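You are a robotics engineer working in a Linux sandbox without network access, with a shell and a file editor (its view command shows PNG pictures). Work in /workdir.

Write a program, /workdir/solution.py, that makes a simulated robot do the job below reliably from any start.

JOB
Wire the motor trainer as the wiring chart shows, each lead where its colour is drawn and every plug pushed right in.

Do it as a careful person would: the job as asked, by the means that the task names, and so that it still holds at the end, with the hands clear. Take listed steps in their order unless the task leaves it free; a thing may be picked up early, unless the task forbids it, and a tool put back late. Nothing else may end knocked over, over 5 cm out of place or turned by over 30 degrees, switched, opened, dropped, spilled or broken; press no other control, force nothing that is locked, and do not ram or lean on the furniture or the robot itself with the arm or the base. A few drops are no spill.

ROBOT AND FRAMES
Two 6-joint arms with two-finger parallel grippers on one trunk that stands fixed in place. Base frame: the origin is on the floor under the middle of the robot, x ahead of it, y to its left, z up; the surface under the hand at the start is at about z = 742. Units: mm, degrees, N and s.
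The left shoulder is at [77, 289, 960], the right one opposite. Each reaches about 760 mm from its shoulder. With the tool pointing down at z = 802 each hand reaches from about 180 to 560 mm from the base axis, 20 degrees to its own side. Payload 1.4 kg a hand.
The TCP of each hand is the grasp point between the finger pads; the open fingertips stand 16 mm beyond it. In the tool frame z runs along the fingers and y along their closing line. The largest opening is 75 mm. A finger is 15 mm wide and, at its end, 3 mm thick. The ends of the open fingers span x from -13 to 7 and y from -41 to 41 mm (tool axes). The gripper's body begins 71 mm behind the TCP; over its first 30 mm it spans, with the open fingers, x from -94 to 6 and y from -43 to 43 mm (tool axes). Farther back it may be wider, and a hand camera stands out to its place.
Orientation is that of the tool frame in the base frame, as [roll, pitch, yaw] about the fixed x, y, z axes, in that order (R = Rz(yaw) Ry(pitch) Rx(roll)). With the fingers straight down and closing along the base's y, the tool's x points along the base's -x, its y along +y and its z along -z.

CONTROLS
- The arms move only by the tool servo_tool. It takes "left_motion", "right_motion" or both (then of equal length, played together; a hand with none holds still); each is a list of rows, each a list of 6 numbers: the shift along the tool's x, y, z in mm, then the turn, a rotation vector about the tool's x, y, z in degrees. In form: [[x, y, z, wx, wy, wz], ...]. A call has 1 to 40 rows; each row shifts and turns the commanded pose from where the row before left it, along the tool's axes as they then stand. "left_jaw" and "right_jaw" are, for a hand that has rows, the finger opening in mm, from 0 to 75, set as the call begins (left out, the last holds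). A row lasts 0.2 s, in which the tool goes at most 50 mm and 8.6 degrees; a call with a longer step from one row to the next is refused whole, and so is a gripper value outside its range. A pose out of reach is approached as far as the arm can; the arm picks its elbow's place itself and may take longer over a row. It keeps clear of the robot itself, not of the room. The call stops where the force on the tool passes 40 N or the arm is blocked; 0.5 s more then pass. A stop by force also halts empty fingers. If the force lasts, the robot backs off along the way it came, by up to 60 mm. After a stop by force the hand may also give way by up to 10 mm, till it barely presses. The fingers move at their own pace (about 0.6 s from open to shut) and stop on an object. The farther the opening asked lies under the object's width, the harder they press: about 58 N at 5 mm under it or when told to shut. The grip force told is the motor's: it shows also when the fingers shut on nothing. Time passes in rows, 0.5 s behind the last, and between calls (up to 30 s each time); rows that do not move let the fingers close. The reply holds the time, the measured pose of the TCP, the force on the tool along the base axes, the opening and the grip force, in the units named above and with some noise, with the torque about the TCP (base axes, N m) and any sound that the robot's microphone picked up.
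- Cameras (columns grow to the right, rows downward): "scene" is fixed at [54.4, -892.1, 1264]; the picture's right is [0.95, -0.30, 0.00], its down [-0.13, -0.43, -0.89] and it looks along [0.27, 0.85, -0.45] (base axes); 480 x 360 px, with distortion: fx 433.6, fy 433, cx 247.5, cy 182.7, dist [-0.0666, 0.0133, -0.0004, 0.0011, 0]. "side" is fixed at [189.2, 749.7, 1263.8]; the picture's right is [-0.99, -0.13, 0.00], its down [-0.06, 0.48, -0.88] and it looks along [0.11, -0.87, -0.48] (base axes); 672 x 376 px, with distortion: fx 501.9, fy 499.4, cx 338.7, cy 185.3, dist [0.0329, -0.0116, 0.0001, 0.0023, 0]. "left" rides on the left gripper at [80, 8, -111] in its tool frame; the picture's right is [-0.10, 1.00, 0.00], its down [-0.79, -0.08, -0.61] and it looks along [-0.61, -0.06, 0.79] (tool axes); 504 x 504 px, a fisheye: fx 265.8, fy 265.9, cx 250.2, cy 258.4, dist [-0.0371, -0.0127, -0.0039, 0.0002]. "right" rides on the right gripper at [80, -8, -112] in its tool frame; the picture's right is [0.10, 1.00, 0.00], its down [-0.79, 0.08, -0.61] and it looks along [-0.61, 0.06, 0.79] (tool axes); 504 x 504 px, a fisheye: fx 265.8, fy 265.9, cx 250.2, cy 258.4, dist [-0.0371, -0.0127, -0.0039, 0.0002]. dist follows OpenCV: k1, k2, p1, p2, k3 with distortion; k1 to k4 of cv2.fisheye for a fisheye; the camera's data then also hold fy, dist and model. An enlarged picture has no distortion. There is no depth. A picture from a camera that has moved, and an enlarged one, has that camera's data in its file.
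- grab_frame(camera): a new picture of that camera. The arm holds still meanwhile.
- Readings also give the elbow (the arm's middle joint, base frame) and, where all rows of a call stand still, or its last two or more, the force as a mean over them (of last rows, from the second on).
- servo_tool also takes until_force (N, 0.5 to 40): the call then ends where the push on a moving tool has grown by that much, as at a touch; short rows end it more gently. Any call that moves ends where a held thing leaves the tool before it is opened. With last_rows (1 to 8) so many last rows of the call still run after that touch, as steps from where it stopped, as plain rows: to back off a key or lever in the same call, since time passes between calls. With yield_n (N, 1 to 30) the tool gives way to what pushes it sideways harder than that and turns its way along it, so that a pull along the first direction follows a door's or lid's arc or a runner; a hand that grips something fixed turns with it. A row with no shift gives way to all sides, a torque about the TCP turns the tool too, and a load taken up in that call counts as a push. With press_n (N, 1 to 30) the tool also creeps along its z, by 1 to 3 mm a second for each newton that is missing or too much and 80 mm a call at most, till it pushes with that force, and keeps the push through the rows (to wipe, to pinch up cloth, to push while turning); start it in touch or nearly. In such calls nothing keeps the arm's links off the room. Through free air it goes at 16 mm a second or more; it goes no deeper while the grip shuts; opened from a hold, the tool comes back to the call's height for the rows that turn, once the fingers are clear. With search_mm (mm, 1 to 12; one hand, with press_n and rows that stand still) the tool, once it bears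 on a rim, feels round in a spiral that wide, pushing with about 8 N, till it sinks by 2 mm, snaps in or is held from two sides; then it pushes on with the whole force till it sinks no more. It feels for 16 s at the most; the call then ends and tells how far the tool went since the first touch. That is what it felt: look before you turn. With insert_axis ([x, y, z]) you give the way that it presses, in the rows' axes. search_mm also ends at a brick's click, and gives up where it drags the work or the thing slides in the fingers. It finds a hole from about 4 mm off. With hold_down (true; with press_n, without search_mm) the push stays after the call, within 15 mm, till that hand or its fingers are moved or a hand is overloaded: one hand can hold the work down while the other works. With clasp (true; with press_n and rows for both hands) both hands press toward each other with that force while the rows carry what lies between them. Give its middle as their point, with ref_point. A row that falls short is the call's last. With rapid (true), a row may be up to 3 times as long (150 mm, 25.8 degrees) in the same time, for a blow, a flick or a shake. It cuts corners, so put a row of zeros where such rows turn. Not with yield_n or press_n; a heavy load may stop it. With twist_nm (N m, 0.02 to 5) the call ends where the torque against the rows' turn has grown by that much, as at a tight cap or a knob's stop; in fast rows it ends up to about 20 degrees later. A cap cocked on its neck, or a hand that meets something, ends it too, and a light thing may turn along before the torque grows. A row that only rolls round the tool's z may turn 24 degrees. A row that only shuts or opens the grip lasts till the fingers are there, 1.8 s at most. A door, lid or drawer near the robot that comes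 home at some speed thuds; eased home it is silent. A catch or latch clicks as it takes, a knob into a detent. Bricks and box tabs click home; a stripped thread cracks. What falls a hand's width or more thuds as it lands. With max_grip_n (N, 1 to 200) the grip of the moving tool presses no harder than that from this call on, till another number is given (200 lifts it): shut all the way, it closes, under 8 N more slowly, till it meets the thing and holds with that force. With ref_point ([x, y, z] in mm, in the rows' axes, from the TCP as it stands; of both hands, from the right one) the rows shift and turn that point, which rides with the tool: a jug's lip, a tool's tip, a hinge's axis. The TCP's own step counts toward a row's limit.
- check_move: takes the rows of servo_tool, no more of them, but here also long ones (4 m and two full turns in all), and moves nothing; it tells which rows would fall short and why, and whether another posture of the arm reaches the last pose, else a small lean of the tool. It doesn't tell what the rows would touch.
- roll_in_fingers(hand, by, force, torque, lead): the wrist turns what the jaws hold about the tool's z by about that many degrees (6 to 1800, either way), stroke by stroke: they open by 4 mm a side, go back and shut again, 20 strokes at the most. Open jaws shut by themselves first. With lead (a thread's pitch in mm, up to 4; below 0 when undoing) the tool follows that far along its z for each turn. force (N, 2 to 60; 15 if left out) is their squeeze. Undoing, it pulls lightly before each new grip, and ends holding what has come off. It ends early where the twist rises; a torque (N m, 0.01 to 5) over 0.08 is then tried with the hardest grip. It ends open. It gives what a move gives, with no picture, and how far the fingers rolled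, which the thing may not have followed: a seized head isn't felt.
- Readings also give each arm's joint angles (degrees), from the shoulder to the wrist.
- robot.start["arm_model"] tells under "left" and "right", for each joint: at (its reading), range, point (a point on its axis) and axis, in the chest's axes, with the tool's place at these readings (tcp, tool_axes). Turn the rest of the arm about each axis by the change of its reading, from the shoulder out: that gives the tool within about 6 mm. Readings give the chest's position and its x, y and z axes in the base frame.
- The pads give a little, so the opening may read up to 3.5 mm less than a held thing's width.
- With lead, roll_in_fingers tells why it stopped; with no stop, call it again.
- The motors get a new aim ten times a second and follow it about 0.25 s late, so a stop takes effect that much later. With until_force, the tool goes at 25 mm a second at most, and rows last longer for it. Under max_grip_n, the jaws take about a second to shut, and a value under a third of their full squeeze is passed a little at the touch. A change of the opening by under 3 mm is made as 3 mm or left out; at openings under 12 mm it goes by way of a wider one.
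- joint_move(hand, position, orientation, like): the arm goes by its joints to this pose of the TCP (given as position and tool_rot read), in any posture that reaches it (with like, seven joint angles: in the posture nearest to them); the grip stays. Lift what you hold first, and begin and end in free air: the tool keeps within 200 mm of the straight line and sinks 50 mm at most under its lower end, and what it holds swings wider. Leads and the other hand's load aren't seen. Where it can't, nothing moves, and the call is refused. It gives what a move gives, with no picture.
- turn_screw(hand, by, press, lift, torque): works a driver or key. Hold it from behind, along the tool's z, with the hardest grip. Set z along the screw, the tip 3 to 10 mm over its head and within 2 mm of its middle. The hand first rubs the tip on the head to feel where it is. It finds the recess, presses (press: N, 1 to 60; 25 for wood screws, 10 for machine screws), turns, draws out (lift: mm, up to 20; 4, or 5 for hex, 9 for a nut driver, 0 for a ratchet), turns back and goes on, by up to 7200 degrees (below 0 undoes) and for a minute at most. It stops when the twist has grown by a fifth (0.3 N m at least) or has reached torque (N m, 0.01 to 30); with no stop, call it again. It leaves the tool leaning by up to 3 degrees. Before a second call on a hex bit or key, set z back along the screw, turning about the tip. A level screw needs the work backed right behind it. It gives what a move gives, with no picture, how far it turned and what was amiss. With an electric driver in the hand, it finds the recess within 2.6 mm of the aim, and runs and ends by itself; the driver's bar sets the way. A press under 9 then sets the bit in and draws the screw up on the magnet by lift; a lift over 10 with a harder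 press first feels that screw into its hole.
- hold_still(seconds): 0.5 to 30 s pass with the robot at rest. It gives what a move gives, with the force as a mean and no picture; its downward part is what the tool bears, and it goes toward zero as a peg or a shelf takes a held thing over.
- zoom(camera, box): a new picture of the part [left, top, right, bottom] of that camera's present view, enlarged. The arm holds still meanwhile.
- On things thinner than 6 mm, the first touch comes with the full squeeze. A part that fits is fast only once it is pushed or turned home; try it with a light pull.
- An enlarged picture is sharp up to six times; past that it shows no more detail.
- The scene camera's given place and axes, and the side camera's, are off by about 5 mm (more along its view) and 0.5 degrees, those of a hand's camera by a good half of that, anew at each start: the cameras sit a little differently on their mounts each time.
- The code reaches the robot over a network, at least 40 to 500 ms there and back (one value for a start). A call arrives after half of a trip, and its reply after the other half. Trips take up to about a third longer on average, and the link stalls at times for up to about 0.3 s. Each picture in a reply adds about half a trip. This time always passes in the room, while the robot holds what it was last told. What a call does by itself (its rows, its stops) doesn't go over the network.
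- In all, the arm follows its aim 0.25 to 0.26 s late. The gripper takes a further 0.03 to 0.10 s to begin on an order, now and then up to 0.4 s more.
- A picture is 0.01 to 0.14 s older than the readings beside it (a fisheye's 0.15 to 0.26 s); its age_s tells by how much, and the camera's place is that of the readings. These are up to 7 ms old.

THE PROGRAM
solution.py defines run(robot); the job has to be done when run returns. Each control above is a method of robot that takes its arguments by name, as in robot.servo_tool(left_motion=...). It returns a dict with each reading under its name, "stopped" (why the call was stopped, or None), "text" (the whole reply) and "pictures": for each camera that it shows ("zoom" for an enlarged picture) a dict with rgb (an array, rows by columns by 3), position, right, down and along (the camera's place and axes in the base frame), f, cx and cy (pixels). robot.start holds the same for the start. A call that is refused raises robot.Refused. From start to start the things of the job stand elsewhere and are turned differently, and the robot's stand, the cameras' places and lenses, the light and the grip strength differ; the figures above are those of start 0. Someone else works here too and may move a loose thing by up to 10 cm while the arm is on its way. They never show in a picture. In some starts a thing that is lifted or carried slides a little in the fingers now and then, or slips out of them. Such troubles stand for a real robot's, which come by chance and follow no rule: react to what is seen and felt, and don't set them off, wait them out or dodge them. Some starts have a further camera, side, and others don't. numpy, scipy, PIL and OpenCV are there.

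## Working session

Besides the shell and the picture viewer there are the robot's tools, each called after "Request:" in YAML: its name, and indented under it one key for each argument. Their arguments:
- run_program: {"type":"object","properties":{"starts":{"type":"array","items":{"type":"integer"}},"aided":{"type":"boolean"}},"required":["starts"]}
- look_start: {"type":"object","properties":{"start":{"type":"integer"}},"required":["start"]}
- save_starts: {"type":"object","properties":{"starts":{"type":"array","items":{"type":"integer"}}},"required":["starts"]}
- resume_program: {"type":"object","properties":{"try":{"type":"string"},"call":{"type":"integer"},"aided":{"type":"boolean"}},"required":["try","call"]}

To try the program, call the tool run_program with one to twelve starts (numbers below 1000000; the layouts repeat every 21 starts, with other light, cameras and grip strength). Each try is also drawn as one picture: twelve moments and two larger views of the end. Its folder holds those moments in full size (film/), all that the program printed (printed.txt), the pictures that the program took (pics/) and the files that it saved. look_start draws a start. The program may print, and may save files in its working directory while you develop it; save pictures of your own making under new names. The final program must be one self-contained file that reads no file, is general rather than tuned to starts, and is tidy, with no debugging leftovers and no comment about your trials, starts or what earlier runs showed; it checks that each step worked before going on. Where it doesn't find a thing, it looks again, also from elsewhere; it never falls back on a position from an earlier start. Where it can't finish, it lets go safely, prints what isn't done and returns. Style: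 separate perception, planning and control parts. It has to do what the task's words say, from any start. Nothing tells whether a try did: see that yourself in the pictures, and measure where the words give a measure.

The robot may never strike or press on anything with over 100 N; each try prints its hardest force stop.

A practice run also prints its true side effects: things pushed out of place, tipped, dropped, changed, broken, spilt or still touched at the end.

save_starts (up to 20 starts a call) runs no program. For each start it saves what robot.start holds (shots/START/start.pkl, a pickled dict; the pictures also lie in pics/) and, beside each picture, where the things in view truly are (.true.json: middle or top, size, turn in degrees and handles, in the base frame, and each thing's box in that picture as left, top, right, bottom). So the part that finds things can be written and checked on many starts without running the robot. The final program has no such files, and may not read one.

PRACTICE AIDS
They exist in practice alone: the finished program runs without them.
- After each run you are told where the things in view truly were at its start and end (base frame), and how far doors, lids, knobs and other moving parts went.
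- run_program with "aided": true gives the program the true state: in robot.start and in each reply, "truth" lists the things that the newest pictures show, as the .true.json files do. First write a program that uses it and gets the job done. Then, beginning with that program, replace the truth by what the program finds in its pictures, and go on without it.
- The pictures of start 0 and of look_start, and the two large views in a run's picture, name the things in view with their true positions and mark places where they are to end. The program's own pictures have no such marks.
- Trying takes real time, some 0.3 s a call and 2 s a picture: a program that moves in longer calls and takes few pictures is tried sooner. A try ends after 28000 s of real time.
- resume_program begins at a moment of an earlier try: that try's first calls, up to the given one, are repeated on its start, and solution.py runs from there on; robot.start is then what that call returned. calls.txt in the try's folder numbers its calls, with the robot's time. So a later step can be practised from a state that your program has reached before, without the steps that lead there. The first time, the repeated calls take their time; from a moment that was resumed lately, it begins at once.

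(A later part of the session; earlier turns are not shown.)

Request:
run_program:
  starts: [126,127,130,131,133,134,135,136,137,138,139,144]
  aided: true

```text
start 126: the program ran to its end; ended at 1331 s after 752 calls; force stops 0; side effects: none; picture: runs/036_start126/film.png
truly, at the start (base frame, mm): red patch lead middle [292.0, 246.0, 745.0]; red plug middle [250.0, 156.0, 748.0], turned 162.0 degrees; red plug middle [290.0, 151.0, 748.0], turned 164.0 degrees; black patch lead middle [350.0, 220.0, 745.0]; black plug middle [329.0, 126.0, 748.0], turned -4.0 degrees; black plug middle [371.0, 125.0, 748.0], turned 2.0 degrees; yellow patch lead middle [534.0, 247.0, 745.0]; yellow plug middle [467.0, 177.0, 748.0], turned -29.0 degrees; yellow plug middle [503.0, 155.0, 748.0], turned -29.0 degrees; green patch lead middle [274.0, -375.0, 745.0]; green plug middle [234.0, -287.0, 748.0], turned -169.0 degrees; green plug middle [275.0, -278.0, 748.0], turned 13.0 degrees; blue patch lead middle [358.0, -416.0, 745.0]; blue plug middle [352.0, -319.0, 748.0], turned -9.0 degrees; blue plug middle [393.0, -326.0, 748.0], turned 170.0 degrees; orange patch lead middle [425.0, -369.0, 745.0]
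truly, at the end (base frame, mm): red patch lead middle [453.0, -17.0, 822.0]; red plug middle [415.0, 47.0, 803.0], turned -91.0 degrees; red plug middle [437.0, -47.0, 803.0], turned 128.0 degrees; black patch lead middle [374.0, 12.0, 824.0]; black plug middle [393.0, -52.0, 803.0], turned -88.0 degrees; black plug middle [419.0, 7.0, 803.0], turned 37.0 degrees; yellow patch lead middle [304.0, -13.0, 851.0]; yellow plug middle [334.0, -58.0, 803.0], turned 92.0 degrees; yellow plug middle [323.0, 37.0, 803.0], turned -87.0 degrees; green patch lead middle [296.0, -52.0, 876.0]; green plug middle [339.0, -104.0, 803.0], turned -33.0 degrees; green plug middle [328.0, -3.0, 803.0], turned -45.0 degrees; blue patch lead middle [389.0, -99.0, 839.0]; blue plug middle [442.0, -93.0, 803.0], turned 73.0 degrees; blue plug middle [345.0, -160.0, 803.0], turned -126.0 degrees; orange patch lead middle [363.0, -148.0, 889.0]

start 127: the program ran to its end; ended at 1410 s after 778 calls; force stops 1, the hardest at 40 N; side effects: none; picture: runs/036_start127/film.png
truly, at the start (base frame, mm): red patch lead middle [196.0, 220.0, 745.0]; red plug middle [195.0, 122.0, 748.0], turned 12.0 degrees; red plug middle [236.0, 131.0, 748.0], turned 12.0 degrees; black patch lead middle [311.0, 227.0, 745.0]; black plug middle [274.0, 138.0, 748.0], turned -8.0 degrees; black plug middle [315.0, 130.0, 748.0], turned 166.0 degrees; yellow patch lead middle [461.0, 249.0, 745.0]; yellow plug middle [430.0, 157.0, 748.0], turned -5.0 degrees; yellow plug middle [471.0, 153.0, 748.0], turned -4.0 degrees; green patch lead middle [226.0, -417.0, 745.0]; green plug middle [210.0, -321.0, 748.0], turned 176.0 degrees; green plug middle [252.0, -324.0, 748.0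], turned -3.0 degrees; blue patch lead middle [289.0, -407.0, 745.0]; blue plug middle [286.0, -310.0, 748.0], turned -10.0 degrees; blue plug middle [328.0, -318.0, 748.0], turned 169.0 degrees; orange patch lead middle [418.0, -384.0, 745.0]
truly, at the end (base frame, mm): red patch lead middle [428.0, -26.0, 834.0]; red plug middle [386.0, -67.0, 803.0], turned 142.0 degrees; red plug middle [388.0, 30.0, 803.0], turned -92.0 degrees; black patch lead middle [338.0, -57.0, 816.0]; black plug middle [382.0, -10.0, 803.0], turned 7.0 degrees; black plug middle [342.0, -60.0, 803.0], turned 8.0 degrees; yellow patch lead middle [257.0, -5.0, 831.0]; yellow plug middle [283.0, -51.0, 803.0], turned 101.0 degrees; yellow plug middle [297.0, 43.0, 803.0], turned -76.0 degrees; green patch lead middle [285.0, -34.0, 832.0]; green plug middle [291.0, 4.0, 803.0], turned -69.0 degrees; green plug middle [276.0, -97.0, 803.0], turned -34.0 degrees; blue patch lead middle [311.0, -93.0, 858.0]; blue plug middle [268.0, -152.0, 803.0], turned -35.0 degrees; blue plug middle [379.0, -112.0, 803.0], turned 130.0 degrees; orange patch lead middle [298.0, -139.0, 886.0]

start 130: the program ran to its end; ended at 1348 s after 872 calls; force stops 0; side effects: none; picture: runs/036_start130/film.png
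truly, at the start (base frame, mm): red patch lead middle [311.0, 260.0, 745.0]; red plug middle [293.0, 164.0, 748.0], turned 3.0 degrees; red plug middle [335.0, 165.0, 748.0], turned 3.0 degrees; black patch lead middle [448.0, 214.0, 745.0]; black plug middle [405.0, 128.0, 748.0], turned -12.0 degrees; black plug middle [446.0, 118.0, 748.0], turned 163.0 degrees; yellow patch lead middle [525.0, 263.0, 745.0]; yellow plug middle [507.0, 167.0, 748.0], turned 3.0 degrees; yellow plug middle [549.0, 169.0, 748.0], turned 4.0 degrees; green patch lead middle [366.0, -405.0, 746.0]; green plug middle [321.0, -316.0, 748.0], turned 16.0 degrees; green plug middle [355.0, -312.0, 748.0], turned 18.0 degrees; blue patch lead middle [415.0, -380.0, 747.0]; blue plug middle [400.0, -286.0, 748.0], turned -1.0 degrees; blue plug middle [441.0, -285.0, 748.0], turned -5.0 degrees; orange patch lead middle [522.0, -422.0, 745.0]
truly, at the end (base frame, mm): red patch lead middle [520.0, -1.0, 860.0]; red plug middle [500.0, -62.0, 803.0], turned 170.0 degrees; red plug middle [464.0, 28.0, 803.0], turned -119.0 degrees; black patch lead middle [505.0, -50.0, 855.0]; black plug middle [457.0, -72.0, 803.0], turned 80.0 degrees; black plug middle [474.0, -10.0, 803.0], turned 15.0 degrees; yellow patch lead middle [360.0, -46.0, 830.0]; yellow plug middle [399.0, -87.0, 803.0], turned 122.0 degrees; yellow plug middle [375.0, 6.0, 803.0], turned -61.0 degrees; green patch lead middle [427.0, -59.0, 826.0]; green plug middle [385.0, -33.0, 803.0], turned 25.0 degrees; green plug middle [410.0, -132.0, 803.0], turned -130.0 degrees; blue patch lead middle [447.0, -125.0, 829.0]; blue plug middle [424.0, -186.0, 803.0], turned -73.0 degrees; blue plug middle [511.0, -106.0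, 803.0], turned -33.0 degrees; orange patch lead middle [437.0, -135.0, 840.0]

start 131: the program ran to its end; ended at 1729 s after 1002 calls; force stops 0; side effects: mt yellow lead is still touched; picture: runs/036_start131/film.png
truly, at the start (base frame, mm): red patch lead middle [413.0, 271.0, 745.0]; red plug middle [416.0, 174.0, 748.0], turned 15.0 degrees; red plug middle [456.0, 184.0, 748.0], turned 15.0 degrees; black patch lead middle [527.0, 280.0, 745.0]; black plug middle [507.0, 186.0, 748.0], turned 2.0 degrees; black plug middle [549.0, 186.0, 748.0], turned 176.0 degrees; yellow patch lead middle [699.0, 265.0, 745.0]; yellow plug middle [665.0, 174.0, 748.0], turned -6.0 degrees; yellow plug middle [706.0, 168.0, 748.0], turned -6.0 degrees; green patch lead middle [457.0, -347.0, 747.0]; green plug middle [422.0, -255.0, 748.0], turned -170.0 degrees; green plug middle [462.0, -252.0, 748.0], turned -173.0 degrees; blue patch lead middle [508.0, -361.0, 746.0]; blue plug middle [497.0, -266.0, 748.0], turned 177.0 degrees; blue plug middle [539.0, -269.0, 748.0], turned 173.0 degrees; orange patch lead middle [605.0, -366.0, 745.0]
truly, at the end (base frame, mm): red patch lead middle [527.0, 10.0, 818.0]; red plug middle [531.0, 86.0, 803.0], turned 36.0 degrees; red plug middle [554.0, -8.0, 803.0], turned -2.0 degrees; black patch lead middle [529.0, 0.0, 838.0]; black plug middle [510.0, -13.0, 803.0], turned -112.0 degrees; black plug middle [535.0, 46.0, 803.0], turned 0.0 degrees; yellow patch lead middle [406.0, 39.0, 838.0]; yellow plug middle [439.0, 75.0, 803.0], turned -25.0 degrees; yellow plug middle [451.0, -20.0, 803.0], turned -13.0 degrees; green patch lead middle [418.0, -3.0, 820.0]; green plug middle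 [456.0, -66.0, 803.0], turned 180.0 degrees; green plug middle [444.0, 35.0, 803.0], turned -151.0 degrees; blue patch lead middle [487.0, -53.0, 842.0]; blue plug middle [463.0, -121.0, 803.0], turned 168.0 degrees; blue plug middle [560.0, -53.0, 803.0], turned 155.0 degrees; orange patch lead middle [461.0, -94.0, 838.0]

start 133: the program ran to its end; ended at 1283 s after 652 calls; force stops 0; side effects: none; picture: runs/036_start133/film.png
truly, at the start (base frame, mm): red patch lead middle [258.0, 338.0, 745.0]; red plug middle [235.0, 244.0, 748.0], turned -1.0 degrees; red plug middle [277.0, 243.0, 748.0], turned -1.0 degrees; black patch lead middle [361.0, 355.0, 745.0]; black plug middle [345.0, 260.0, 748.0], turned 5.0 degrees; black plug middle [386.0, 262.0, 748.0], turned 179.0 degrees; yellow patch lead middle [503.0, 325.0, 745.0]; yellow plug middle [468.0, 234.0, 748.0], turned -7.0 degrees; yellow plug middle [509.0, 228.0, 748.0], turned -7.0 degrees; green patch lead middle [312.0, -320.0, 745.0]; green plug middle [272.0, -232.0, 748.0], turned -169.0 degrees; green plug middle [313.0, -223.0, 748.0], turned 13.0 degrees; blue patch lead middle [401.0, -288.0, 745.0]; blue plug middle [361.0, -199.0, 748.0], turned 12.0 degrees; blue plug middle [402.0, -191.0, 748.0], turned -169.0 degrees; orange patch lead middle [479.0, -286.0, 745.0]
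truly, at the end (base frame, mm): red patch lead middle [383.0, 58.0, 830.0]; red plug middle [406.0, 41.0, 803.0], turned 22.0 degrees; red plug middle [392.0, 137.0, 803.0], turned -134.0 degrees; black patch lead middle [348.0, 81.0, 832.0]; black plug middle [393.0, 97.0, 803.0], turned -134.0 degrees; black plug middle [362.0, 40.0, 803.0], turned -111.0 degrees; yellow patch lead middle [268.0, 83.0, 847.0]; yellow plug middle [302.0, 39.0, 803.0], turned 78.0 degrees; yellow plug middle [300.0, 135.0, 803.0], turned -87.0 degrees; green patch lead middle [272.0, 65.0, 868.0]; green plug middle [303.0, -7.0, 803.0], turned -30.0 degrees; green plug middle [301.0, 95.0, 803.0], turned -125.0 degrees; blue patch lead middle [346.0, 0.0, 842.0]; blue plug middle [407.0, -5.0, 803.0], turned -74.0 degrees; blue plug middle [304.0, -63.0, 803.0], turned -134.0 degrees; orange patch lead middle [352.0, -90.0, 866.0]

start 134: the program ran to its end; ended at 1348 s after 733 calls; force stops 0; side effects: mt yellow lead is still touched; picture: runs/036_start134/film.png
truly, at the start (base frame, mm): red patch lead middle [248.0, 224.0, 745.0]; red plug middle [217.0, 132.0, 748.0], turned -5.0 degrees; red plug middle [259.0, 128.0, 748.0], turned -6.0 degrees; black patch lead middle [307.0, 225.0, 745.0]; black plug middle [299.0, 129.0, 748.0], turned 9.0 degrees; black plug middle [341.0, 135.0, 748.0], turned -176.0 degrees; yellow patch lead middle [431.0, 243.0, 745.0]; yellow plug middle [419.0, 147.0, 748.0], turned 7.0 degrees; yellow plug middle [460.0, 151.0, 748.0], turned 7.0 degrees; green patch lead middle [248.0, -383.0, 745.0]; green plug middle [226.0, -288.0, 748.0], turned 180.0 degrees; green plug middle [268.0, -288.0, 748.0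], turned 2.0 degrees; blue patch lead middle [339.0, -406.0, 745.0]; blue plug middle [319.0, -311.0, 748.0], turned 0.0 degrees; blue plug middle [361.0, -311.0, 748.0], turned 179.0 degrees; orange patch lead middle [400.0, -369.0, 745.0]
truly, at the end (base frame, mm): red patch lead middle [414.0, -5.0, 819.0]; red plug middle [366.0, 42.0, 803.0], turned -144.0 degrees; red plug middle [382.0, -53.0, 803.0], turned -85.0 degrees; black patch lead middle [322.0, -9.0, 831.0]; black plug middle [368.0, 3.0, 803.0], turned -105.0 degrees; black plug middle [338.0, -55.0, 803.0], turned -94.0 degrees; yellow patch lead middle [270.0, 4.0, 812.0]; yellow plug middle [279.0, -58.0, 803.0], turned 109.0 degrees; yellow plug middle [274.0, 38.0, 803.0], turned -107.0 degrees; green patch lead middle [324.0, -67.0, 849.0]; green plug middle [281.0, -104.0, 803.0], turned -27.0 degrees; green plug middle [276.0, -2.0, 807.0], turned -8.0 degrees; blue patch lead middle [323.0, -102.0, 832.0]; blue plug middle [385.0, -99.0, 803.0], turned 22.0 degrees; blue plug middle [284.0, -160.0, 803.0], turned -137.0 degrees; orange patch lead middle [300.0, -151.0, 889.0]

start 135: the program ran to its end; ended at 1868 s after 1033 calls; force stops 0; side effects: none; picture: runs/036_start135/film.png
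truly, at the start (base frame, mm): red patch lead middle [462.0, 220.0, 745.0]; red plug middle [427.0, 129.0, 748.0], turned -8.0 degrees; red plug middle [468.0, 123.0, 748.0], turned -8.0 degrees; black patch lead middle [541.0, 231.0, 745.0]; black plug middle [508.0, 140.0, 748.0], turned -6.0 degrees; black plug middle [550.0, 135.0, 748.0], turned 169.0 degrees; yellow patch lead middle [684.0, 214.0, 745.0]; yellow plug middle [653.0, 122.0, 748.0], turned -4.0 degrees; yellow plug middle [695.0, 118.0, 748.0], turned -4.0 degrees; green patch lead middle [459.0, -378.0, 745.0]; green plug middle [397.0, -303.0, 748.0], turned -157.0 degrees; green plug middle [435.0, -284.0, 748.0], turned 29.0 degrees; blue patch lead middle [540.0, -423.0, 746.0]; blue plug middle [518.0, -328.0, 748.0], turned 0.0 degrees; blue plug middle [561.0, -329.0, 748.0], turned -1.0 degrees; orange patch lead middle [580.0, -384.0, 745.0]
truly, at the end (base frame, mm): red patch lead middle [541.0, -55.0, 816.0]; red plug middle [516.0, 9.0, 803.0], turned 18.0 degrees; red plug middle [507.0, -88.0, 803.0], turned 45.0 degrees; black patch lead middle [478.0, -96.0, 821.0]; black plug middle [464.0, -78.0, 803.0], turned -153.0 degrees; black plug middle [507.0, -31.0, 803.0], turned -19.0 degrees; yellow patch lead middle [370.0, -18.0, 833.0]; yellow plug middle [426.0, 28.0, 803.0], turned 128.0 degrees; yellow plug middle [405.0, -66.0, 803.0], turned 155.0 degrees; green patch lead middle [377.0, -52.0, 822.0]; green plug middle [395.0, -110.0, 803.0], turned -9.0 degrees; green plug middle [417.0, -11.0, 803.0], turned 31.0 degrees; blue patch lead middle [409.0, -107.0, 855.0]; blue plug middle [383.0, -165.0, 804.0], turned -160.0 degrees; blue plug middle [497.0, -132.0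, 806.0], turned 125.0 degrees; orange patch lead middle [392.0, -159.0, 878.0]
Not done: the blue plug is not right in OUT 1

start 136: the program ran to its end; ended at 1785 s after 946 calls; force stops 1, the hardest at 40 N; side effects: none; picture: runs/036_start136/film.png
truly, at the start (base frame, mm): red patch lead middle [323.0, 354.0, 746.0]; red plug middle [270.0, 272.0, 748.0], turned 160.0 degrees; red plug middle [303.0, 263.0, 748.0], turned 156.0 degrees; black patch lead middle [372.0, 319.0, 746.0]; black plug middle [358.0, 225.0, 748.0], turned 3.0 degrees; black plug middle [399.0, 225.0, 748.0], turned 3.0 degrees; yellow patch lead middle [491.0, 323.0, 745.0]; yellow plug middle [453.0, 234.0, 748.0], turned -9.0 degrees; yellow plug middle [494.0, 227.0, 748.0], turned -9.0 degrees; green patch lead middle [304.0, -280.0, 745.0]; green plug middle [278.0, -187.0, 748.0], turned -178.0 degrees; green plug middle [320.0, -185.0, 748.0], turned 4.0 degrees; blue patch lead middle [392.0, -315.0, 745.0]; blue plug middle [358.0, -224.0, 748.0], turned 8.0 degrees; blue plug middle [399.0, -219.0, 748.0], turned -173.0 degrees; orange patch lead middle [506.0, -150.0, 745.0]
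truly, at the end (base frame, mm): red patch lead middle [357.0, 77.0, 819.0]; red plug middle [376.0, 142.0, 803.0], turned -125.0 degrees; red plug middle [388.0, 46.0, 803.0], turned -177.0 degrees; black patch lead middle [325.0, 65.0, 818.0]; black plug middle [344.0, 47.0, 803.0], turned 140.0 degrees; black plug middle [376.0, 102.0, 803.0], turned 44.0 degrees; yellow patch lead middle [250.0, 83.0, 828.0]; yellow plug middle [283.0, 47.0, 803.0], turned -44.0 degrees; yellow plug middle [284.0, 143.0, 803.0], turned -53.0 degrees; green patch lead middle [245.0, 50.0, 838.0]; green plug middle [284.0, 103.0, 803.0], turned 137.0 degrees; green plug middle [283.0, 1.0, 803.0], turned -16.0 degrees; blue patch lead middle [340.0, 5.0, 861.0]; blue plug middle [387.0, 0.0, 803.0], turned -37.0 degrees; blue plug middle [283.0, -55.0, 803.0], turned -19.0 degrees; orange patch lead middle [342.0, -78.0, 867.0]

start 137: the program ran to its end; ended at 1583 s after 830 calls; force stops 0; side effects: none; picture: runs/036_start137/film.png
truly, at the start (base frame, mm): red patch lead middle [403.0, 345.0, 746.0]; red plug middle [342.0, 263.0, 748.0], turned 152.0 degrees; red plug middle [383.0, 256.0, 748.0], turned 151.0 degrees; black patch lead middle [456.0, 359.0, 746.0]; black plug middle [428.0, 269.0, 748.0], turned -3.0 degrees; black plug middle [465.0, 262.0, 748.0], turned -8.0 degrees; yellow patch lead middle [657.0, 314.0, 745.0]; yellow plug middle [601.0, 237.0, 748.0], turned -24.0 degrees; yellow plug middle [638.0, 218.0, 748.0], turned 146.0 degrees; green patch lead middle [362.0, -312.0, 745.0]; green plug middle [343.0, -217.0, 748.0], turned 177.0 degrees; green plug middle [385.0, -218.0, 748.0], turned -1.0 degrees;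 blue patch lead middle [497.0, -293.0, 745.0]; blue plug middle [445.0, -212.0, 748.0], turned 21.0 degrees; blue plug middle [484.0, -197.0, 748.0], turned -160.0 degrees; orange patch lead middle [599.0, -305.0, 745.0]
truly, at the end (base frame, mm): red patch lead middle [500.0, 69.0, 812.0]; red plug middle [533.0, 30.0, 803.0], turned 4.0 degrees; red plug middle [528.0, 127.0, 803.0], turned -133.0 degrees; black patch lead middle [536.0, 48.0, 851.0]; black plug middle [489.0, 33.0, 803.0], turned 29.0 degrees; black plug middle [525.0, 87.0, 803.0], turned 110.0 degrees; yellow patch lead middle [391.0, 92.0, 854.0]; yellow plug middle [436.0, 133.0, 803.0], turned -17.0 degrees; yellow plug middle [429.0, 37.0, 803.0], turned -7.0 degrees; green patch lead middle [395.0, 63.0, 864.0]; green plug middle [426.0, -8.0, 803.0], turned -29.0 degrees; green plug middle [433.0, 93.0, 803.0], turned -105.0 degrees; blue patch lead middle [473.0, -12.0, 829.0]; blue plug middle [530.0, -16.0, 803.0], turned -7.0 degrees; blue plug middle [422.0, -64.0, 803.0], turned -156.0 degrees; orange patch lead middle [442.0, -52.0, 891.0]

start 138: the program ran to its end; ended at 2141 s after 1204 calls; force stops 0; side effects: none; picture: runs/036_start138/film.png
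truly, at the start (base frame, mm): red patch lead middle [198.0, 266.0, 745.0]; red plug middle [176.0, 171.0, 748.0], turned 0.0 degrees; red plug middle [218.0, 171.0, 748.0], turned 0.0 degrees; black patch lead middle [363.0, 288.0, 745.0]; black plug middle [295.0, 219.0, 748.0], turned -30.0 degrees; black plug middle [331.0, 197.0, 748.0], turned 144.0 degrees; yellow patch lead middle [457.0, 301.0, 745.0]; yellow plug middle [398.0, 223.0, 748.0], turned -23.0 degrees; yellow plug middle [436.0, 206.0, 748.0], turned -23.0 degrees; green patch lead middle [201.0, -336.0, 745.0]; green plug middle [206.0, -239.0, 748.0], turned 163.0 degrees; green plug middle [247.0, -251.0, 748.0], turned -15.0 degrees; blue patch lead middle [350.0, -355.0, 746.0]; blue plug middle [308.0, -271.0, 748.0], turned 12.0 degrees; blue plug middle [343.0, -255.0, 748.0], turned 12.0 degrees; orange patch lead middle [381.0, -372.0, 746.0]
truly, at the end (base frame, mm): red patch lead middle [424.0, 8.0, 823.0]; red plug middle [388.0, -20.0, 803.0], turned -10.0 degrees; red plug middle [404.0, 75.0, 803.0], turned -153.0 degrees; black patch lead middle [328.0, 6.0, 826.0]; black plug middle [346.0, -7.0, 803.0], turned -2.0 degrees; black plug middle [392.0, 37.0, 803.0], turned -179.0 degrees; yellow patch lead middle [277.0, 59.0, 815.0]; yellow plug middle [288.0, 10.0, 803.0], turned 171.0 degrees; yellow plug middle [316.0, 102.0, 803.0], turned -88.0 degrees; green patch lead middle [286.0, 31.0, 829.0]; green plug middle [304.0, 64.0, 803.0], turned -106.0 degrees; green plug middle [275.0, -34.0, 803.0], turned -71.0 degrees; blue patch lead middle [284.0, -92.0, 828.0]; blue plug middle [374.0, -64.0, 803.0], turned 82.0 degrees; blue plug middle [259.0, -88.0, 803.0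], turned -110.0 degrees; orange patch lead middle [317.0, -121.0, 851.0]

start 139: the program ran to its end; ended at 1378 s after 774 calls; force stops 0; side effects: none; picture: runs/036_start139/film.png
truly, at the start (base frame, mm): red patch lead middle [330.0, 290.0, 745.0]; red plug middle [290.0, 202.0, 748.0], turned -11.0 degrees; red plug middle [331.0, 193.0, 748.0], turned -12.0 degrees; black patch lead middle [419.0, 300.0, 745.0]; black plug middle [376.0, 214.0, 748.0], turned -12.0 degrees; black plug middle [417.0, 203.0, 748.0], turned 162.0 degrees; yellow patch lead middle [539.0, 268.0, 745.0]; yellow plug middle [553.0, 172.0, 748.0], turned 22.0 degrees; yellow plug middle [592.0, 187.0, 748.0], turned 23.0 degrees; green patch lead middle [335.0, -317.0, 745.0]; green plug middle [295.0, -229.0, 748.0], turned -170.0 degrees; green plug middle [337.0, -221.0, 748.0], turned 10.0 degrees; blue patch lead middle [399.0, -341.0, 745.0]; blue plug middle [399.0, -247.0, 748.0], turned 170.0 degrees; blue plug middle [438.0, -251.0, 748.0], turned -11.0 degrees; orange patch lead middle [467.0, -350.0, 745.0]
truly, at the end (base frame, mm): red patch lead middle [514.0, 43.0, 863.0]; red plug middle [478.0, -9.0, 803.0], turned 161.0 degrees; red plug middle [470.0, 87.0, 803.0], turned -142.0 degrees; black patch lead middle [426.0, -1.0, 830.0]; black plug middle [468.0, 47.0, 803.0], turned 19.0 degrees; black plug middle [434.0, -7.0, 803.0], turned -126.0 degrees; yellow patch lead middle [336.0, 44.0, 851.0]; yellow plug middle [378.0, 91.0, 803.0], turned -27.0 degrees; yellow plug middle [374.0, -5.0, 803.0], turned -88.0 degrees; green patch lead middle [386.0, 32.0, 831.0]; green plug middle [376.0, 51.0, 803.0], turned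 -21.0 degrees; green plug middle [372.0, -51.0, 803.0], turned -29.0 degrees; blue patch lead middle [419.0, -122.0, 830.0]; blue plug middle [370.0, -107.0, 803.0], turned -146.0 degrees; blue plug middle [476.0, -55.0, 803.0], turned 142.0 degrees; orange patch lead middle [406.0, -131.0, 853.0]

start 144: the program ran to its end; ended at 1130 s after 560 calls; force stops 0; side effects: none; picture: runs/036_start144/film.png
truly, at the start (base frame, mm): red patch lead middle [403.0, 350.0, 745.0]; red plug middle [356.0, 265.0, 748.0], turned 162.0 degrees; red plug middle [396.0, 254.0, 748.0], turned -146.0 degrees; black patch lead middle [392.0, 250.0, 745.0]; black plug middle [340.0, 169.0, 748.0], turned -16.0 degrees; black plug middle [380.0, 154.0, 748.0], turned 11.0 degrees; yellow patch lead middle [589.0, 314.0, 745.0]; yellow plug middle [607.0, 218.0, 748.0], turned 24.0 degrees; yellow plug middle [645.0, 235.0, 748.0], turned 25.0 degrees; green patch lead middle [404.0, -292.0, 745.0]; green plug middle [361.0, -205.0, 748.0], turned -167.0 degrees; green plug middle [402.0, -195.0, 748.0], turned 15.0 degrees; blue patch lead middle [492.0, -309.0, 746.0]; blue plug middle [456.0, -217.0, 748.0], turned 8.0 degrees; blue plug middle [492.0, -215.0, 748.0], turned 9.0 degrees; orange patch lead middle [544.0, -298.0, 747.0]
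truly, at the end (base frame, mm): red patch lead middle [543.0, 57.0, 828.0]; red plug middle [548.0, 132.0, 803.0], turned 64.0 degrees; red plug middle [562.0, 37.0, 803.0], turned -74.0 degrees; black patch lead middle [587.0, 46.0, 796.0]; black plug middle [503.0, 109.0, 798.0], turned -152.0 degrees; black plug middle [614.0, 155.0, 798.0], turned -3.0 degrees; yellow patch lead middle [589.0, 314.0, 745.0]; yellow plug middle [607.0, 218.0, 748.0], turned 24.0 degrees; yellow plug middle [645.0, 235.0, 748.0], turned 25.0 degrees; green patch lead middle [404.0, -292.0, 745.0]; green plug middle [361.0, -205.0, 748.0], turned -167.0 degrees; green plug middle [402.0, -195.0, 748.0], turned 15.0 degrees; blue patch lead middle [492.0, -309.0, 746.0]; blue plug middle [456.0, -217.0, 748.0], turned 8.0 degrees; blue plug middle [492.0, -215.0, 748.0], turned 9.0 degrees; orange patch lead middle [544.0, -298.0, 747.0]
```

```bash
cd /workdir; ./sm 036 | sed -E 's/ h-?[0-9]+ S/ S/g; s/\|[a-z]{3}@[0-9]+ S/S/g' | cut -c1-1500
```

```text
## 036_start126 |red@25 h25? h25? h25? S0 |red@74 h19 M S4 |bla@132 h7? S1 |bla@182 <195 !! plug isn't between fingers> S6 S2 |yel@284 h19? S8 S9 |gre@378 h21? h26 h20 M M M M M M h-15? h44? S3 S10 |blu@548 h23 M S5 |ora@605 TOW S11 |ora@655 <671 !! plug isn't between fingers> S7 <751 REVIEW {}> <752 END real 2649 cpu 87>
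## 036_start127 |red@25 h29 S0 |red@72 <86 stop the force on the tool > <86 !! plug isn't between fingers> |red@88 <97 !! red plug can't be reached> <108 HEARD pop> TOW h22 M M S0 S4 S1 |bla@246 <279 !! no loose black plug is in sigh> <289 REVIEW {6: [(None, False), (None, Fals> <298 HEARD pop> TOW S1 S6 |yel@365 h36 M M M S2 S8 S9 S3 S10 S5 S11 S7 <777 REVIEW {}> <778 END real 2583 cpu 93>
## 036_start130 S0 |red@69 <82 !! plug isn't between fingers> |red@84 h25 M S4 S1(None) |bla@184 h11 S6 S2 S8 S9 |gre@371 <393 !! plug isn't between fingers> |gre@396 h2 S3 |blu@450 h13 M S10 |blu@508 h10 S5 S11 |ora@601 h21 M M M M M M MOVED[ 26.1 -13.9 11.1] 2 h20 M M M S7 <780 REVIEW {11: [(1.278824106921789, True)> S11! <824 REVIEW {6: [(7.432459007840009, True),> <838 stop the arm was blocked; t> S6! <871 REVIEW {7: [(1.2143816810319343, True)> <872 END real 3051 cpu 83>
## 036_start131 |red@25 h14 h14 M S0 |red@85 h26 h32 h32 h33 M S4 |bla@162 h18 h18 S1 |bla@212 h19 h16 h27 S6 |yel@274 TOW S2 S8 S9 |gre@412 <425 !! plug isn't between fingers> |gre@427 <440 !! plug isn't between fingers> <452 HEARD pop> TOW S9 |gre@476 h-12? h12? h27? <508 !! plug can't be made out in fing> <510 stop the force on the tool > |gre@512 <538 !! no loose green plug is in sigh> <546 REVIEW {3: [(None, False), (None, Fals> <557 HEARD pop> TOW S9 |gre@581 h36? h17? S3 S10 |blu@675 h23 h25 h20? h28? S5 S11 |ora@783 <798 HEARD thud> <798 stop the held thing left th> <798 !! arm met something on its way> S7 <872 REVIEW {1: [(1.5834117459009747, True)> <886 stop the arm was blocked; t> S1! <921 REVIEW {9: [(None, False), (10.2425633> <928 !! plug isn't between fingers> <937 !! plug isn't between fingers> <966 REVIEW {4: [(None, True), (2.218886994> <979 stop the arm was blocked; t> S4! <997 stop the arm was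 blocked; t> S4!(None) <1002 !! plug didn't stay in its socke> <1002 END real 3560 cpu 117>
## 036_start133 S0 S4 S1 S6 S2 |yel@252 <271 stop the held thing left th> <271 !! plug isn't between fingers> |yel@274 TURN S8 S9 |gre@387 h30 S3 S10 |blu@479 h12 M S5 |ora@536 TOW S11 S7 <651 REVIEW {}> <652 END real 2325 cpu 69>
## 036_start134 S0 S4 S1 S6 |yel@209 h25? h26? S2 S8 S9 |gre@347 <351 !! green plug can't be reached> <362 HEARD pop> TOW S9 S3!(2.98)[T2.0] <453 TEXT row 4: the arm would meet the robot's body; short> <453 stop 453 STOP left None [ 2> S3!(None)[T3.0] <458 !! plug didn't stay in its socket> |gre@458 <484 !! no loose green plug is in sigh> <491 REVIEW {3: [(3.4048190169538586, True)> <493 !! arm is held back> <495 !! arm is held back> S10 |blu@541 h46? S5 |ora@588 TOW S11 |ora@642 <657 !! plug isn't between fingers> S7 <729 REVIEW {3: [(3.9576290065628505, True)> <731 !! arm is held back> <733 !! arm is held back> <733 END real 2557 cpu 93>
## 036_start135 S0 S4 |bla@117 h37 M S1 |bla@172 h29 S6 |yel@218 TOW S2 |yel@269 h28? S8 S9 S3 S10 |blu@450 h13 <495 stop the arm was blocked; t> S5!(3.97)[T3.0] <514 stop the arm was blocked; t> MOVED[-5.3 2.9 0.7] 18 S5!(3.02)[T3.0] <533 stop the arm was blocked; t> S5!(2.24)[T4.0] |ora@538 h25 M M M M S11(None) |ora@625 <647 stop the held thing left th> <647 !! plug isn't between fingers> |ora@650 MOVED[ 4. -1.9 -1.4] 6 S7 <718 REVIEW {5: [(3.0960348611524857, True)> <733 stop the arm was blocked; t> MOVED[-5.5 3.9 0.7] 11 S5!(2.55)[T4.0] MOVED[-3.1 -4.8 -0.9] 1 <752 stop the arm was blocked; t> S5!(9.2)[T4.0] MOVED[ 8.4 -2.2 -0.2] 0 <785 REVIEW {5: [(4.595660429104068, True),> <799 stop the arm was blocked; t> MOVED[-5.9 4.3 0.7] 13 S5!(3.31)[T4.0] MOVED[-29.9 -20.7 -15.2] 3 <806 !! arm is held back> <836 REVIEW {5: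 [(None, True), (7.089285603> <851 stop the arm was blocked; t> S5!(None)[T3.0] <871 stop the arm was blocked; t> S5!(2.6)[T3.0] <917 REVIEW {0: [(2.628589322908738, True),> <931 stop the arm was blocked; t> S0! <948 stop the arm was blocked; t> S4! <967 stop the arm was blocked; t> S8! <986 stop the arm was blocked; t> S3! <1007 stop the arm was blocked; t> S5!(2.42)[T3.0] <1027 stop the arm was blocked; t> S5!(None)[T3.0] <1033 GIVEUP ['blue plug is not right in OU> <1033 END real 4554 cpu 92>
## 036_start136 S0 |red@68 h9 M S4 S1(3.7)[T3.0] S1!(3.88)[T3.0] S1!(3.21)[T3.0] S6 |yel@254 h24? h23 M S2 |yel@311 <330 stop the held thing left th> <330 !! plug isn't between fingers> |yel@333 h14? h14 S8 S9 S3 S10 |blu@513 h20 M S5 |ora@571 TOW S11 S7 <691 REVIEW {1: [(2.737097131333101, True)]> S1!(3.56)[T3.0] S3! S1!(2.98)[T3.0] <774 REVIEW {1: [(2.844957314218483, True),> S1!(2.74)[T3.0] S1!(2.52)[T3.0] <845 REVIEW {1: [(2.749829708352511, True),> S1!(3.19)[T3.0] <878 stop the force on the tool > S1!(2.53)[T3.0] <905 REVIEW {3: [(1.781887376247301, True)]> S3! S1! <946 END real 4029 cpu 92>
## 036_start137 S0 |red@70 h32? h31 <115 stop the arm was blocked (h> S4!(None) <120 !! plug didn't stay in its socket> |red@120 <136 TEXT row 15: joint 4 at its end (1 is at the shoulder);> <136 stop 136 STOP left None [3.> <136 !! arm met something on its way> <146 HEARD pop> TOW h-1 S0 |red@184 <207 stop the held thing left th> <209 !! plug isn't between fingers> S4 |bla@257 h25 S1(7.21) <324 stop the arm was blocked; t> S1! |bla@329 h23 h23 M S6 |yel@390 <404 stop the held thing left th> <404 !! plug isn't between fingers> |yel@406 TURN S2 S8 S9 |gre@555 h29? h29? h29? S3 S10 |blu@652 h28 S5(None) |ora@697 TOW S11 |ora@745 h39? h42? S7 <829 REVIEW {}> <830 END real 3222 cpu 109>
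## 036_start138 S0 |red@75 h64 S4(None) S1(None) S6 S2 S8 |gre@299 h27? h26? M M M S9 |gre@380 <389 !! green plug can't be reached> <399 HEARD pop> TOW S9 |gre@423 h13 S3 S10 |blu@520 <542 !! plug isn't between fingers> |blu@544 <561 !! plug isn't between fingers> <574 HEARD pop> TOW S10 |blu@599 TURN S5 S11 |ora@705 h50? S7 <788 REVIEW {4: [(1.1967154925269092, True)> S11! <852 REVIEW {0: [(2.7750529667482375, True)> S0!(None) MOVED[-8. -4.5 2.9] 27 S4! S1!(None) S2! S8!(None) <952 !! plug didn't stay in its socket> MOVED[ 33. 13.7 -13.7] 14 <954 !! arm is held back> S11!(None) S0! S1! S3! S11! |yel@1057 <1081 !! no loose yellow plug is in si> <1085 REVIEW {}> <1117 REVIEW {11: [(2.091446300769693, True> S11! S8! <1183 REVIEW {8: [(1.4069996452191589, True> S8! <1204 END real 4763 cpu 126>
## 036_start139 S0 S4 |bla@112 h22? S1 |bla@161 h13 S6 |yel@210 TOW h23? h22? h23? S2 S8 S9 |gre@359 h31 h25? M S3(2.16) S3! S3! S10 |blu@507 <525 stop the held thing left th> <525 !! plug isn't between fingers> |blu@528 <532 !! blue plug can't be reached> <543 HEARD pop> TOW S10 |blu@570 <583 !! plug isn't between fingers> S5 |ora@629 h24? h25? h23? S11 |ora@678 <691 stop the held thing left th> <691 !! plug isn't between fingers> |ora@693 h46? h-3 h10? S7 <773 REVIEW {}> <774 END real 2871 cpu 89>
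## 036_start144 |red@25 h-13? h-11? h-26? h-14? h-10? h-6? h28? h-18? h-4? h-5? <119 !! pin doesn't find its socket> |red@124 h12 S0 |red@180 h2? h1? h9? <212 !! plug can't be made out in fing> S4 |bla@265 <303 !! no loose black plug is in sigh> <316 REVIEW {1: [(None, False), (None, Fals> |bla@316 <359 !! no loose black plug is in sigh> <372 REVIEW {1: [(None, False), (None, Fals> |bla@372 <407 !! no loose black plug is in sigh> <420 REVIEW {1: [(None, False), (None, Fals> |bla@420 <459 !! no loose black plug is in sigh> <472 REVIEW {1: [(None, False), (None, Fals> |bla@472 <512 !! no loose black plug is in sigh> <525 REVIEW {1: [(None, False), (None, Fals> |bla@525 <560 !! no loose black plug is in sigh> <560 END real 1583 cpu 165>
```

```bash
cd /workdir; sed -i "s/elif k=='plugs': pl=l/elif k in('plugs','fits') and '(' in l: pl=l/; s/p=N(pl.split('plugs')\[1\]); P=min(\[p\[i:i+5\] for i in range(0,len(p),5)\]/p=N(pl.split('[',1)[1]); P=min([p[i:i+5] for i in range(0,len(p),6)]/" gs; sed -i "s/        elif k=='TURN': out.append('TURN')/        elif k=='TURN': out.append('TURN')\n        elif k=='PIVOT': out.append('P%d'%float(w[4]))\n        elif k=='hover': out.append('hv%.2f'%N(l)[7])/" gs; ./gs 036 'between|met some' | cut -c1-150
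```

```text
126@182 bla2 l(318,108,748 a161 p8) j34 sw79 c8.1 f-4 hv0.84 dz0 gap1.3 !!plug isn't between the
126@655 ora2 r(314,-341,768 a-57 p45) j28 sw-45 c1.3 f-56 hv0.94 dz-2 gap0.0 !!plug isn't between the
127@72 red2 l(235,101,750 a156 p-2) j38 sw84 c11.3 f-54 hv0.87 dz2 gap26.6 !!plug isn't between the
130@69 red2 l(323,137,753 a175 p16) j28 sw86 c2.7 f-5 hv0.74 dz-1 gap0.0 !!plug isn't between the
130@371 gre2 r(310,-307,751 a-148 p1) j28 sw88 c3.0 f32 hv0.91 dz-2 gap10.8 P12 !!plug isn't between the
131@412 gre2 r(501,-209,757 a-130 p25) j30 sw88 c3.1 f57 hv0.83 dz0 gap1.4 !!plug isn't between the
131@427 gre2 r(458,-207,770 a-144 p47) j31 sw81 c3.9 f58 hv0.85 dz-2 gap0.0 !!plug isn't between the h21/20 S9(-0.07)
131@783 ora2 r(543,-217,753 a-23 p14) j28 sw-46 c1.0 f-22 hv0.91 dz-3 gap10.3 P24 !!arm met something on
131@801 ora2 r(524,-223,752 a-28 p2) j30 sw-51 c3.1 f-35 hv0.92 dz2 gap10.8 P24 h24/23 S7(-1.12) S1!(-0.07) !!plug isn't between the !!plug isn't betw
133@252 yel2 l(439,223,758 a0 p17) j28 sw-42 c1.0 f0 hv0.93 dz-2 gap10.2 P20 !!plug isn't between the
134@642 ora2 r(294,-314,768 a-31 p45) j28 sw-44 c1.3 f-30 hv0.94 dz-2 gap0.0 !!plug isn't between the
135@625 ora2 r(509,-267,758 a-19 p20) j28 sw-45 c1.1 f-18 hv0.90 dz3 gap10.5 P20 !!plug isn't between the
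136@311 yel2 l(371,221,757 a8 p20) j28 sw-46 c1.1 f8 hv0.91 dz-2 gap9.8 P16 !!plug isn't between the
137@120 red2 !!arm met something on h-1/24 P24 h35/27 S0(0.08)
137@184 red2 l(460,230,749 a24 p1) j28 sw-46 c1.1 f24 hv0.78 dz-2 gap11.0 P32 !!plug isn't between the
137@390 yel1 l(635,212,752 a-114 p14) j28 sw-68 c9.6 f-121 hv0.89 dz-2 gap0.0 !!plug isn't between the
138@520 blu2 r(279,-261,769 a81 p48) j28 sw-41 c1.4 f80 hv0.52 hv0.34 hv0.63 dz-2 gap0.0 !!plug isn't between the
138@544 blu2 r(277,-263,756 a65 p24) j28 sw-42 c1.1 f65 hv0.69 dz-2 gap0.3 !!plug isn't between the h27/28 S10(-1.26)
139@507 blu2 r(425,-222,758 a-21 p18) j28 sw-42 c1.0 f-20 hv0.91 dz-2 gap10.5 P20 !!plug isn't between the
139@570 blu2 r(454,-287,764 a-32 p41) j28 sw-43 c1.2 f-32 hv0.93 dz-2 gap0.0 !!plug isn't between the
139@678 ora2 r(439,-221,755 a-26 p19) j28 sw-47 c1.1 f-25 hv0.91 dz-2 gap0.0 !!plug isn't between the
```

```bash
cd /workdir; ls runs/036_start126/pics | head -5; for a in 126:655 134:642 139:570 133:252 136:311 139:507 139:678 130:69; do ./lg 036_start${a%:*} ${a#*:} $(( ${a#*:} + 14 )) | grep -E "pitches|hover|down|shut" | cut -c1-250; done; ./hp 6 300 036_start126:659 036_start126:662 036_start134:646 036_start134:649 036_start139:574 036_start139:577 036_start133:256 036_start133:259 036_start136:315 036_start136:318 036_start139:511 036_start139:514 036_start139:682 036_start139:685 036_start130:73 036_start130:76  036_start131:416 036_start131:419
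```

```text
000_left.json
000_left.png
000_right.json
000_right.png
000_scene.json
 659 pitches [(2, 0.35, 0.13), (12, 0.34, 0.09), (33, 0.47, 0.21), (45, 0.73, 0.14), (46, 0.78, 0.24), (61, 0.47, 0.35), (2, 0.15, 0.2), (21, 0.24, 0.18), (29, 0.36, 0.25), (33, 0.39, 0.17),
 662 pitches [(1, 0.24, 0.16), (13, 0.21, 0.32), (26, 0.36, 0.06), (44, 0.9, 0.7), (45, 0.9, 0.6), (52, 0.78, 0.27), (-2, 0.19, 0.34), (12, 0.2, 0.31), (23, 0.26, 0.38), (36, 0.3, 0.6), (47,
 665 hover [1.1 2.4 0. 0.1 0.1 0. ] 0.94 0.97
 669 down [-0.5 -0.2 -2.3] [-0.1 -0.8 0.2]
 647 pitches [(4, 0.25, 0.11), (17, 0.26, 0.12), (25, 0.37, 0.15), (45, 0.92, 0.18), (45, 0.92, 0.26), (53, 0.7, 0.0), (-4, 0.29, 0.0), (16, 0.27, 0.0), (26, 0.32, 0.0), (35, 0.36, 0.0), (52
 651 hover [0.6 0.4 -0.5 -0.5 0.3 0. ] 0.94 0.99
 655 down [0.6 0.3 -2.3] [1. -0.5 1.2]
 574 pitches [(2, 0.27, 0.29), (11, 0.32, 0.26), (29, 0.36, 0.2), (41, 0.94, 0.0), (41, 0.95, 0.0), (60, 0.55, 0.0), (0, 0.31, 0.07), (9, 0.24, 0.12), (23, 0.25, 0.1), (38, 0.28, 0.1), (51, 
 577 hover [0.2 0.4 -1. -0.1 0.5 -0. ] 0.93 1.0
 581 down [0.9 -0.2 -1.7] [-0.3 0.2 1.6]
 583 shut [0.1 1.4 -3.2] 0.0 40.3
 256 pitches [(10, 0.83, 0.11), (16, 0.91, 0.12), (17, 0.92, 0.14), (32, 0.74, 0.18), (43, 0.66, 0.26), (51, 0.44, 0.0), (-6, 0.83, 0.0), (15, 0.61, 0.0), (21, 0.68, 0.0), (37, 0.63, 0.0), (
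 259 hover [4. -0.5 0.6 -0.2 -1.5 -0. ] 0.93 1.0
 263 down [-0. -0.6 -2.4] [-3.9 1.9 2. ]
 265 shut [2.2 -1. -1.9] 10.2 50.9
 315 pitches [(11, 0.84, 0.09), (19, 0.91, 0.09), (20, 0.91, 0.08), (29, 0.81, 0.0), (42, 0.62, 0.04), (52, 0.58, 0.0), (-5, 0.64, 0.0), (13, 0.64, 0.0), (27, 0.71, 0.0), (36, 0.75, 0.0), (4
 318 hover [3.5 -2.2 -0.6 -0.4 -3.4 -0. ] 0.91 1.0
 322 down [-0.1 -0.9 -1.7] [-0.9 -0.2 0.5]
 324 shut [-0. -1.2 -2.3] 9.8 43.9
 511 pitches [(7, 0.65, 0.39), (16, 0.91, 0.44), (18, 0.91, 0.46), (34, 0.8, 0.3), (43, 0.52, 0.0), (54, 0.45, 0.0), (-4, 0.72, 0.3), (10, 0.66, 0.31), (27, 0.68, 0.38), (37, 0.65, 0.37), (5
 514 hover [3.5 2.1 -0.1 0.9 -1.5 -0. ] 0.91 0.96
 518 down [-0.3 -0.1 -1.6] [0.4 0. 1.3]
 520 shut [-0.7 -0.2 -3. ] 10.5 59.9
 682 pitches [(11, 0.9, 0.09), (18, 0.92, 0.12), (19, 0.91, 0.11), (23, 0.84, 0.04), (43, 0.52, 0.18), (50, 0.54, 0.0), (-6, 0.84, 0.0), (14, 0.67, 0.01), (22, 0.77, 0.0), (28, 0.67, 0.02), 
 685 hover [1.7 1.6 -1.4 1.5 -2.8 -0. ] 0.91 0.94
 689 down [-0.9 -0.1 -2.5] [0.1 0.5 -0.7]
 691 shut [2.7 0.1 1.2] 0.0 46.1
 73 pitches [(5, 0.93, 0.56), (16, 0.95, 0.58), (22, 0.84, 0.64), (35, 0.83, 0.84), (51, 0.68, 0.89), (57, 0.65, 0.85), (-3, 0.85, 0.31), (6, 0.88, 0.23), (18, 0.79, 0.31), (29, 0.67, 0.24),
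 76 hover [-3.5 -0.1 0.1 0.3 -0.6 -0. ] 0.74 0.79
 80 down [0.2 -0.5 -1.2] [0. 0.6 1.8]
 82 shut [-0.5 0.1 -2.7] 0.0 0.1
```

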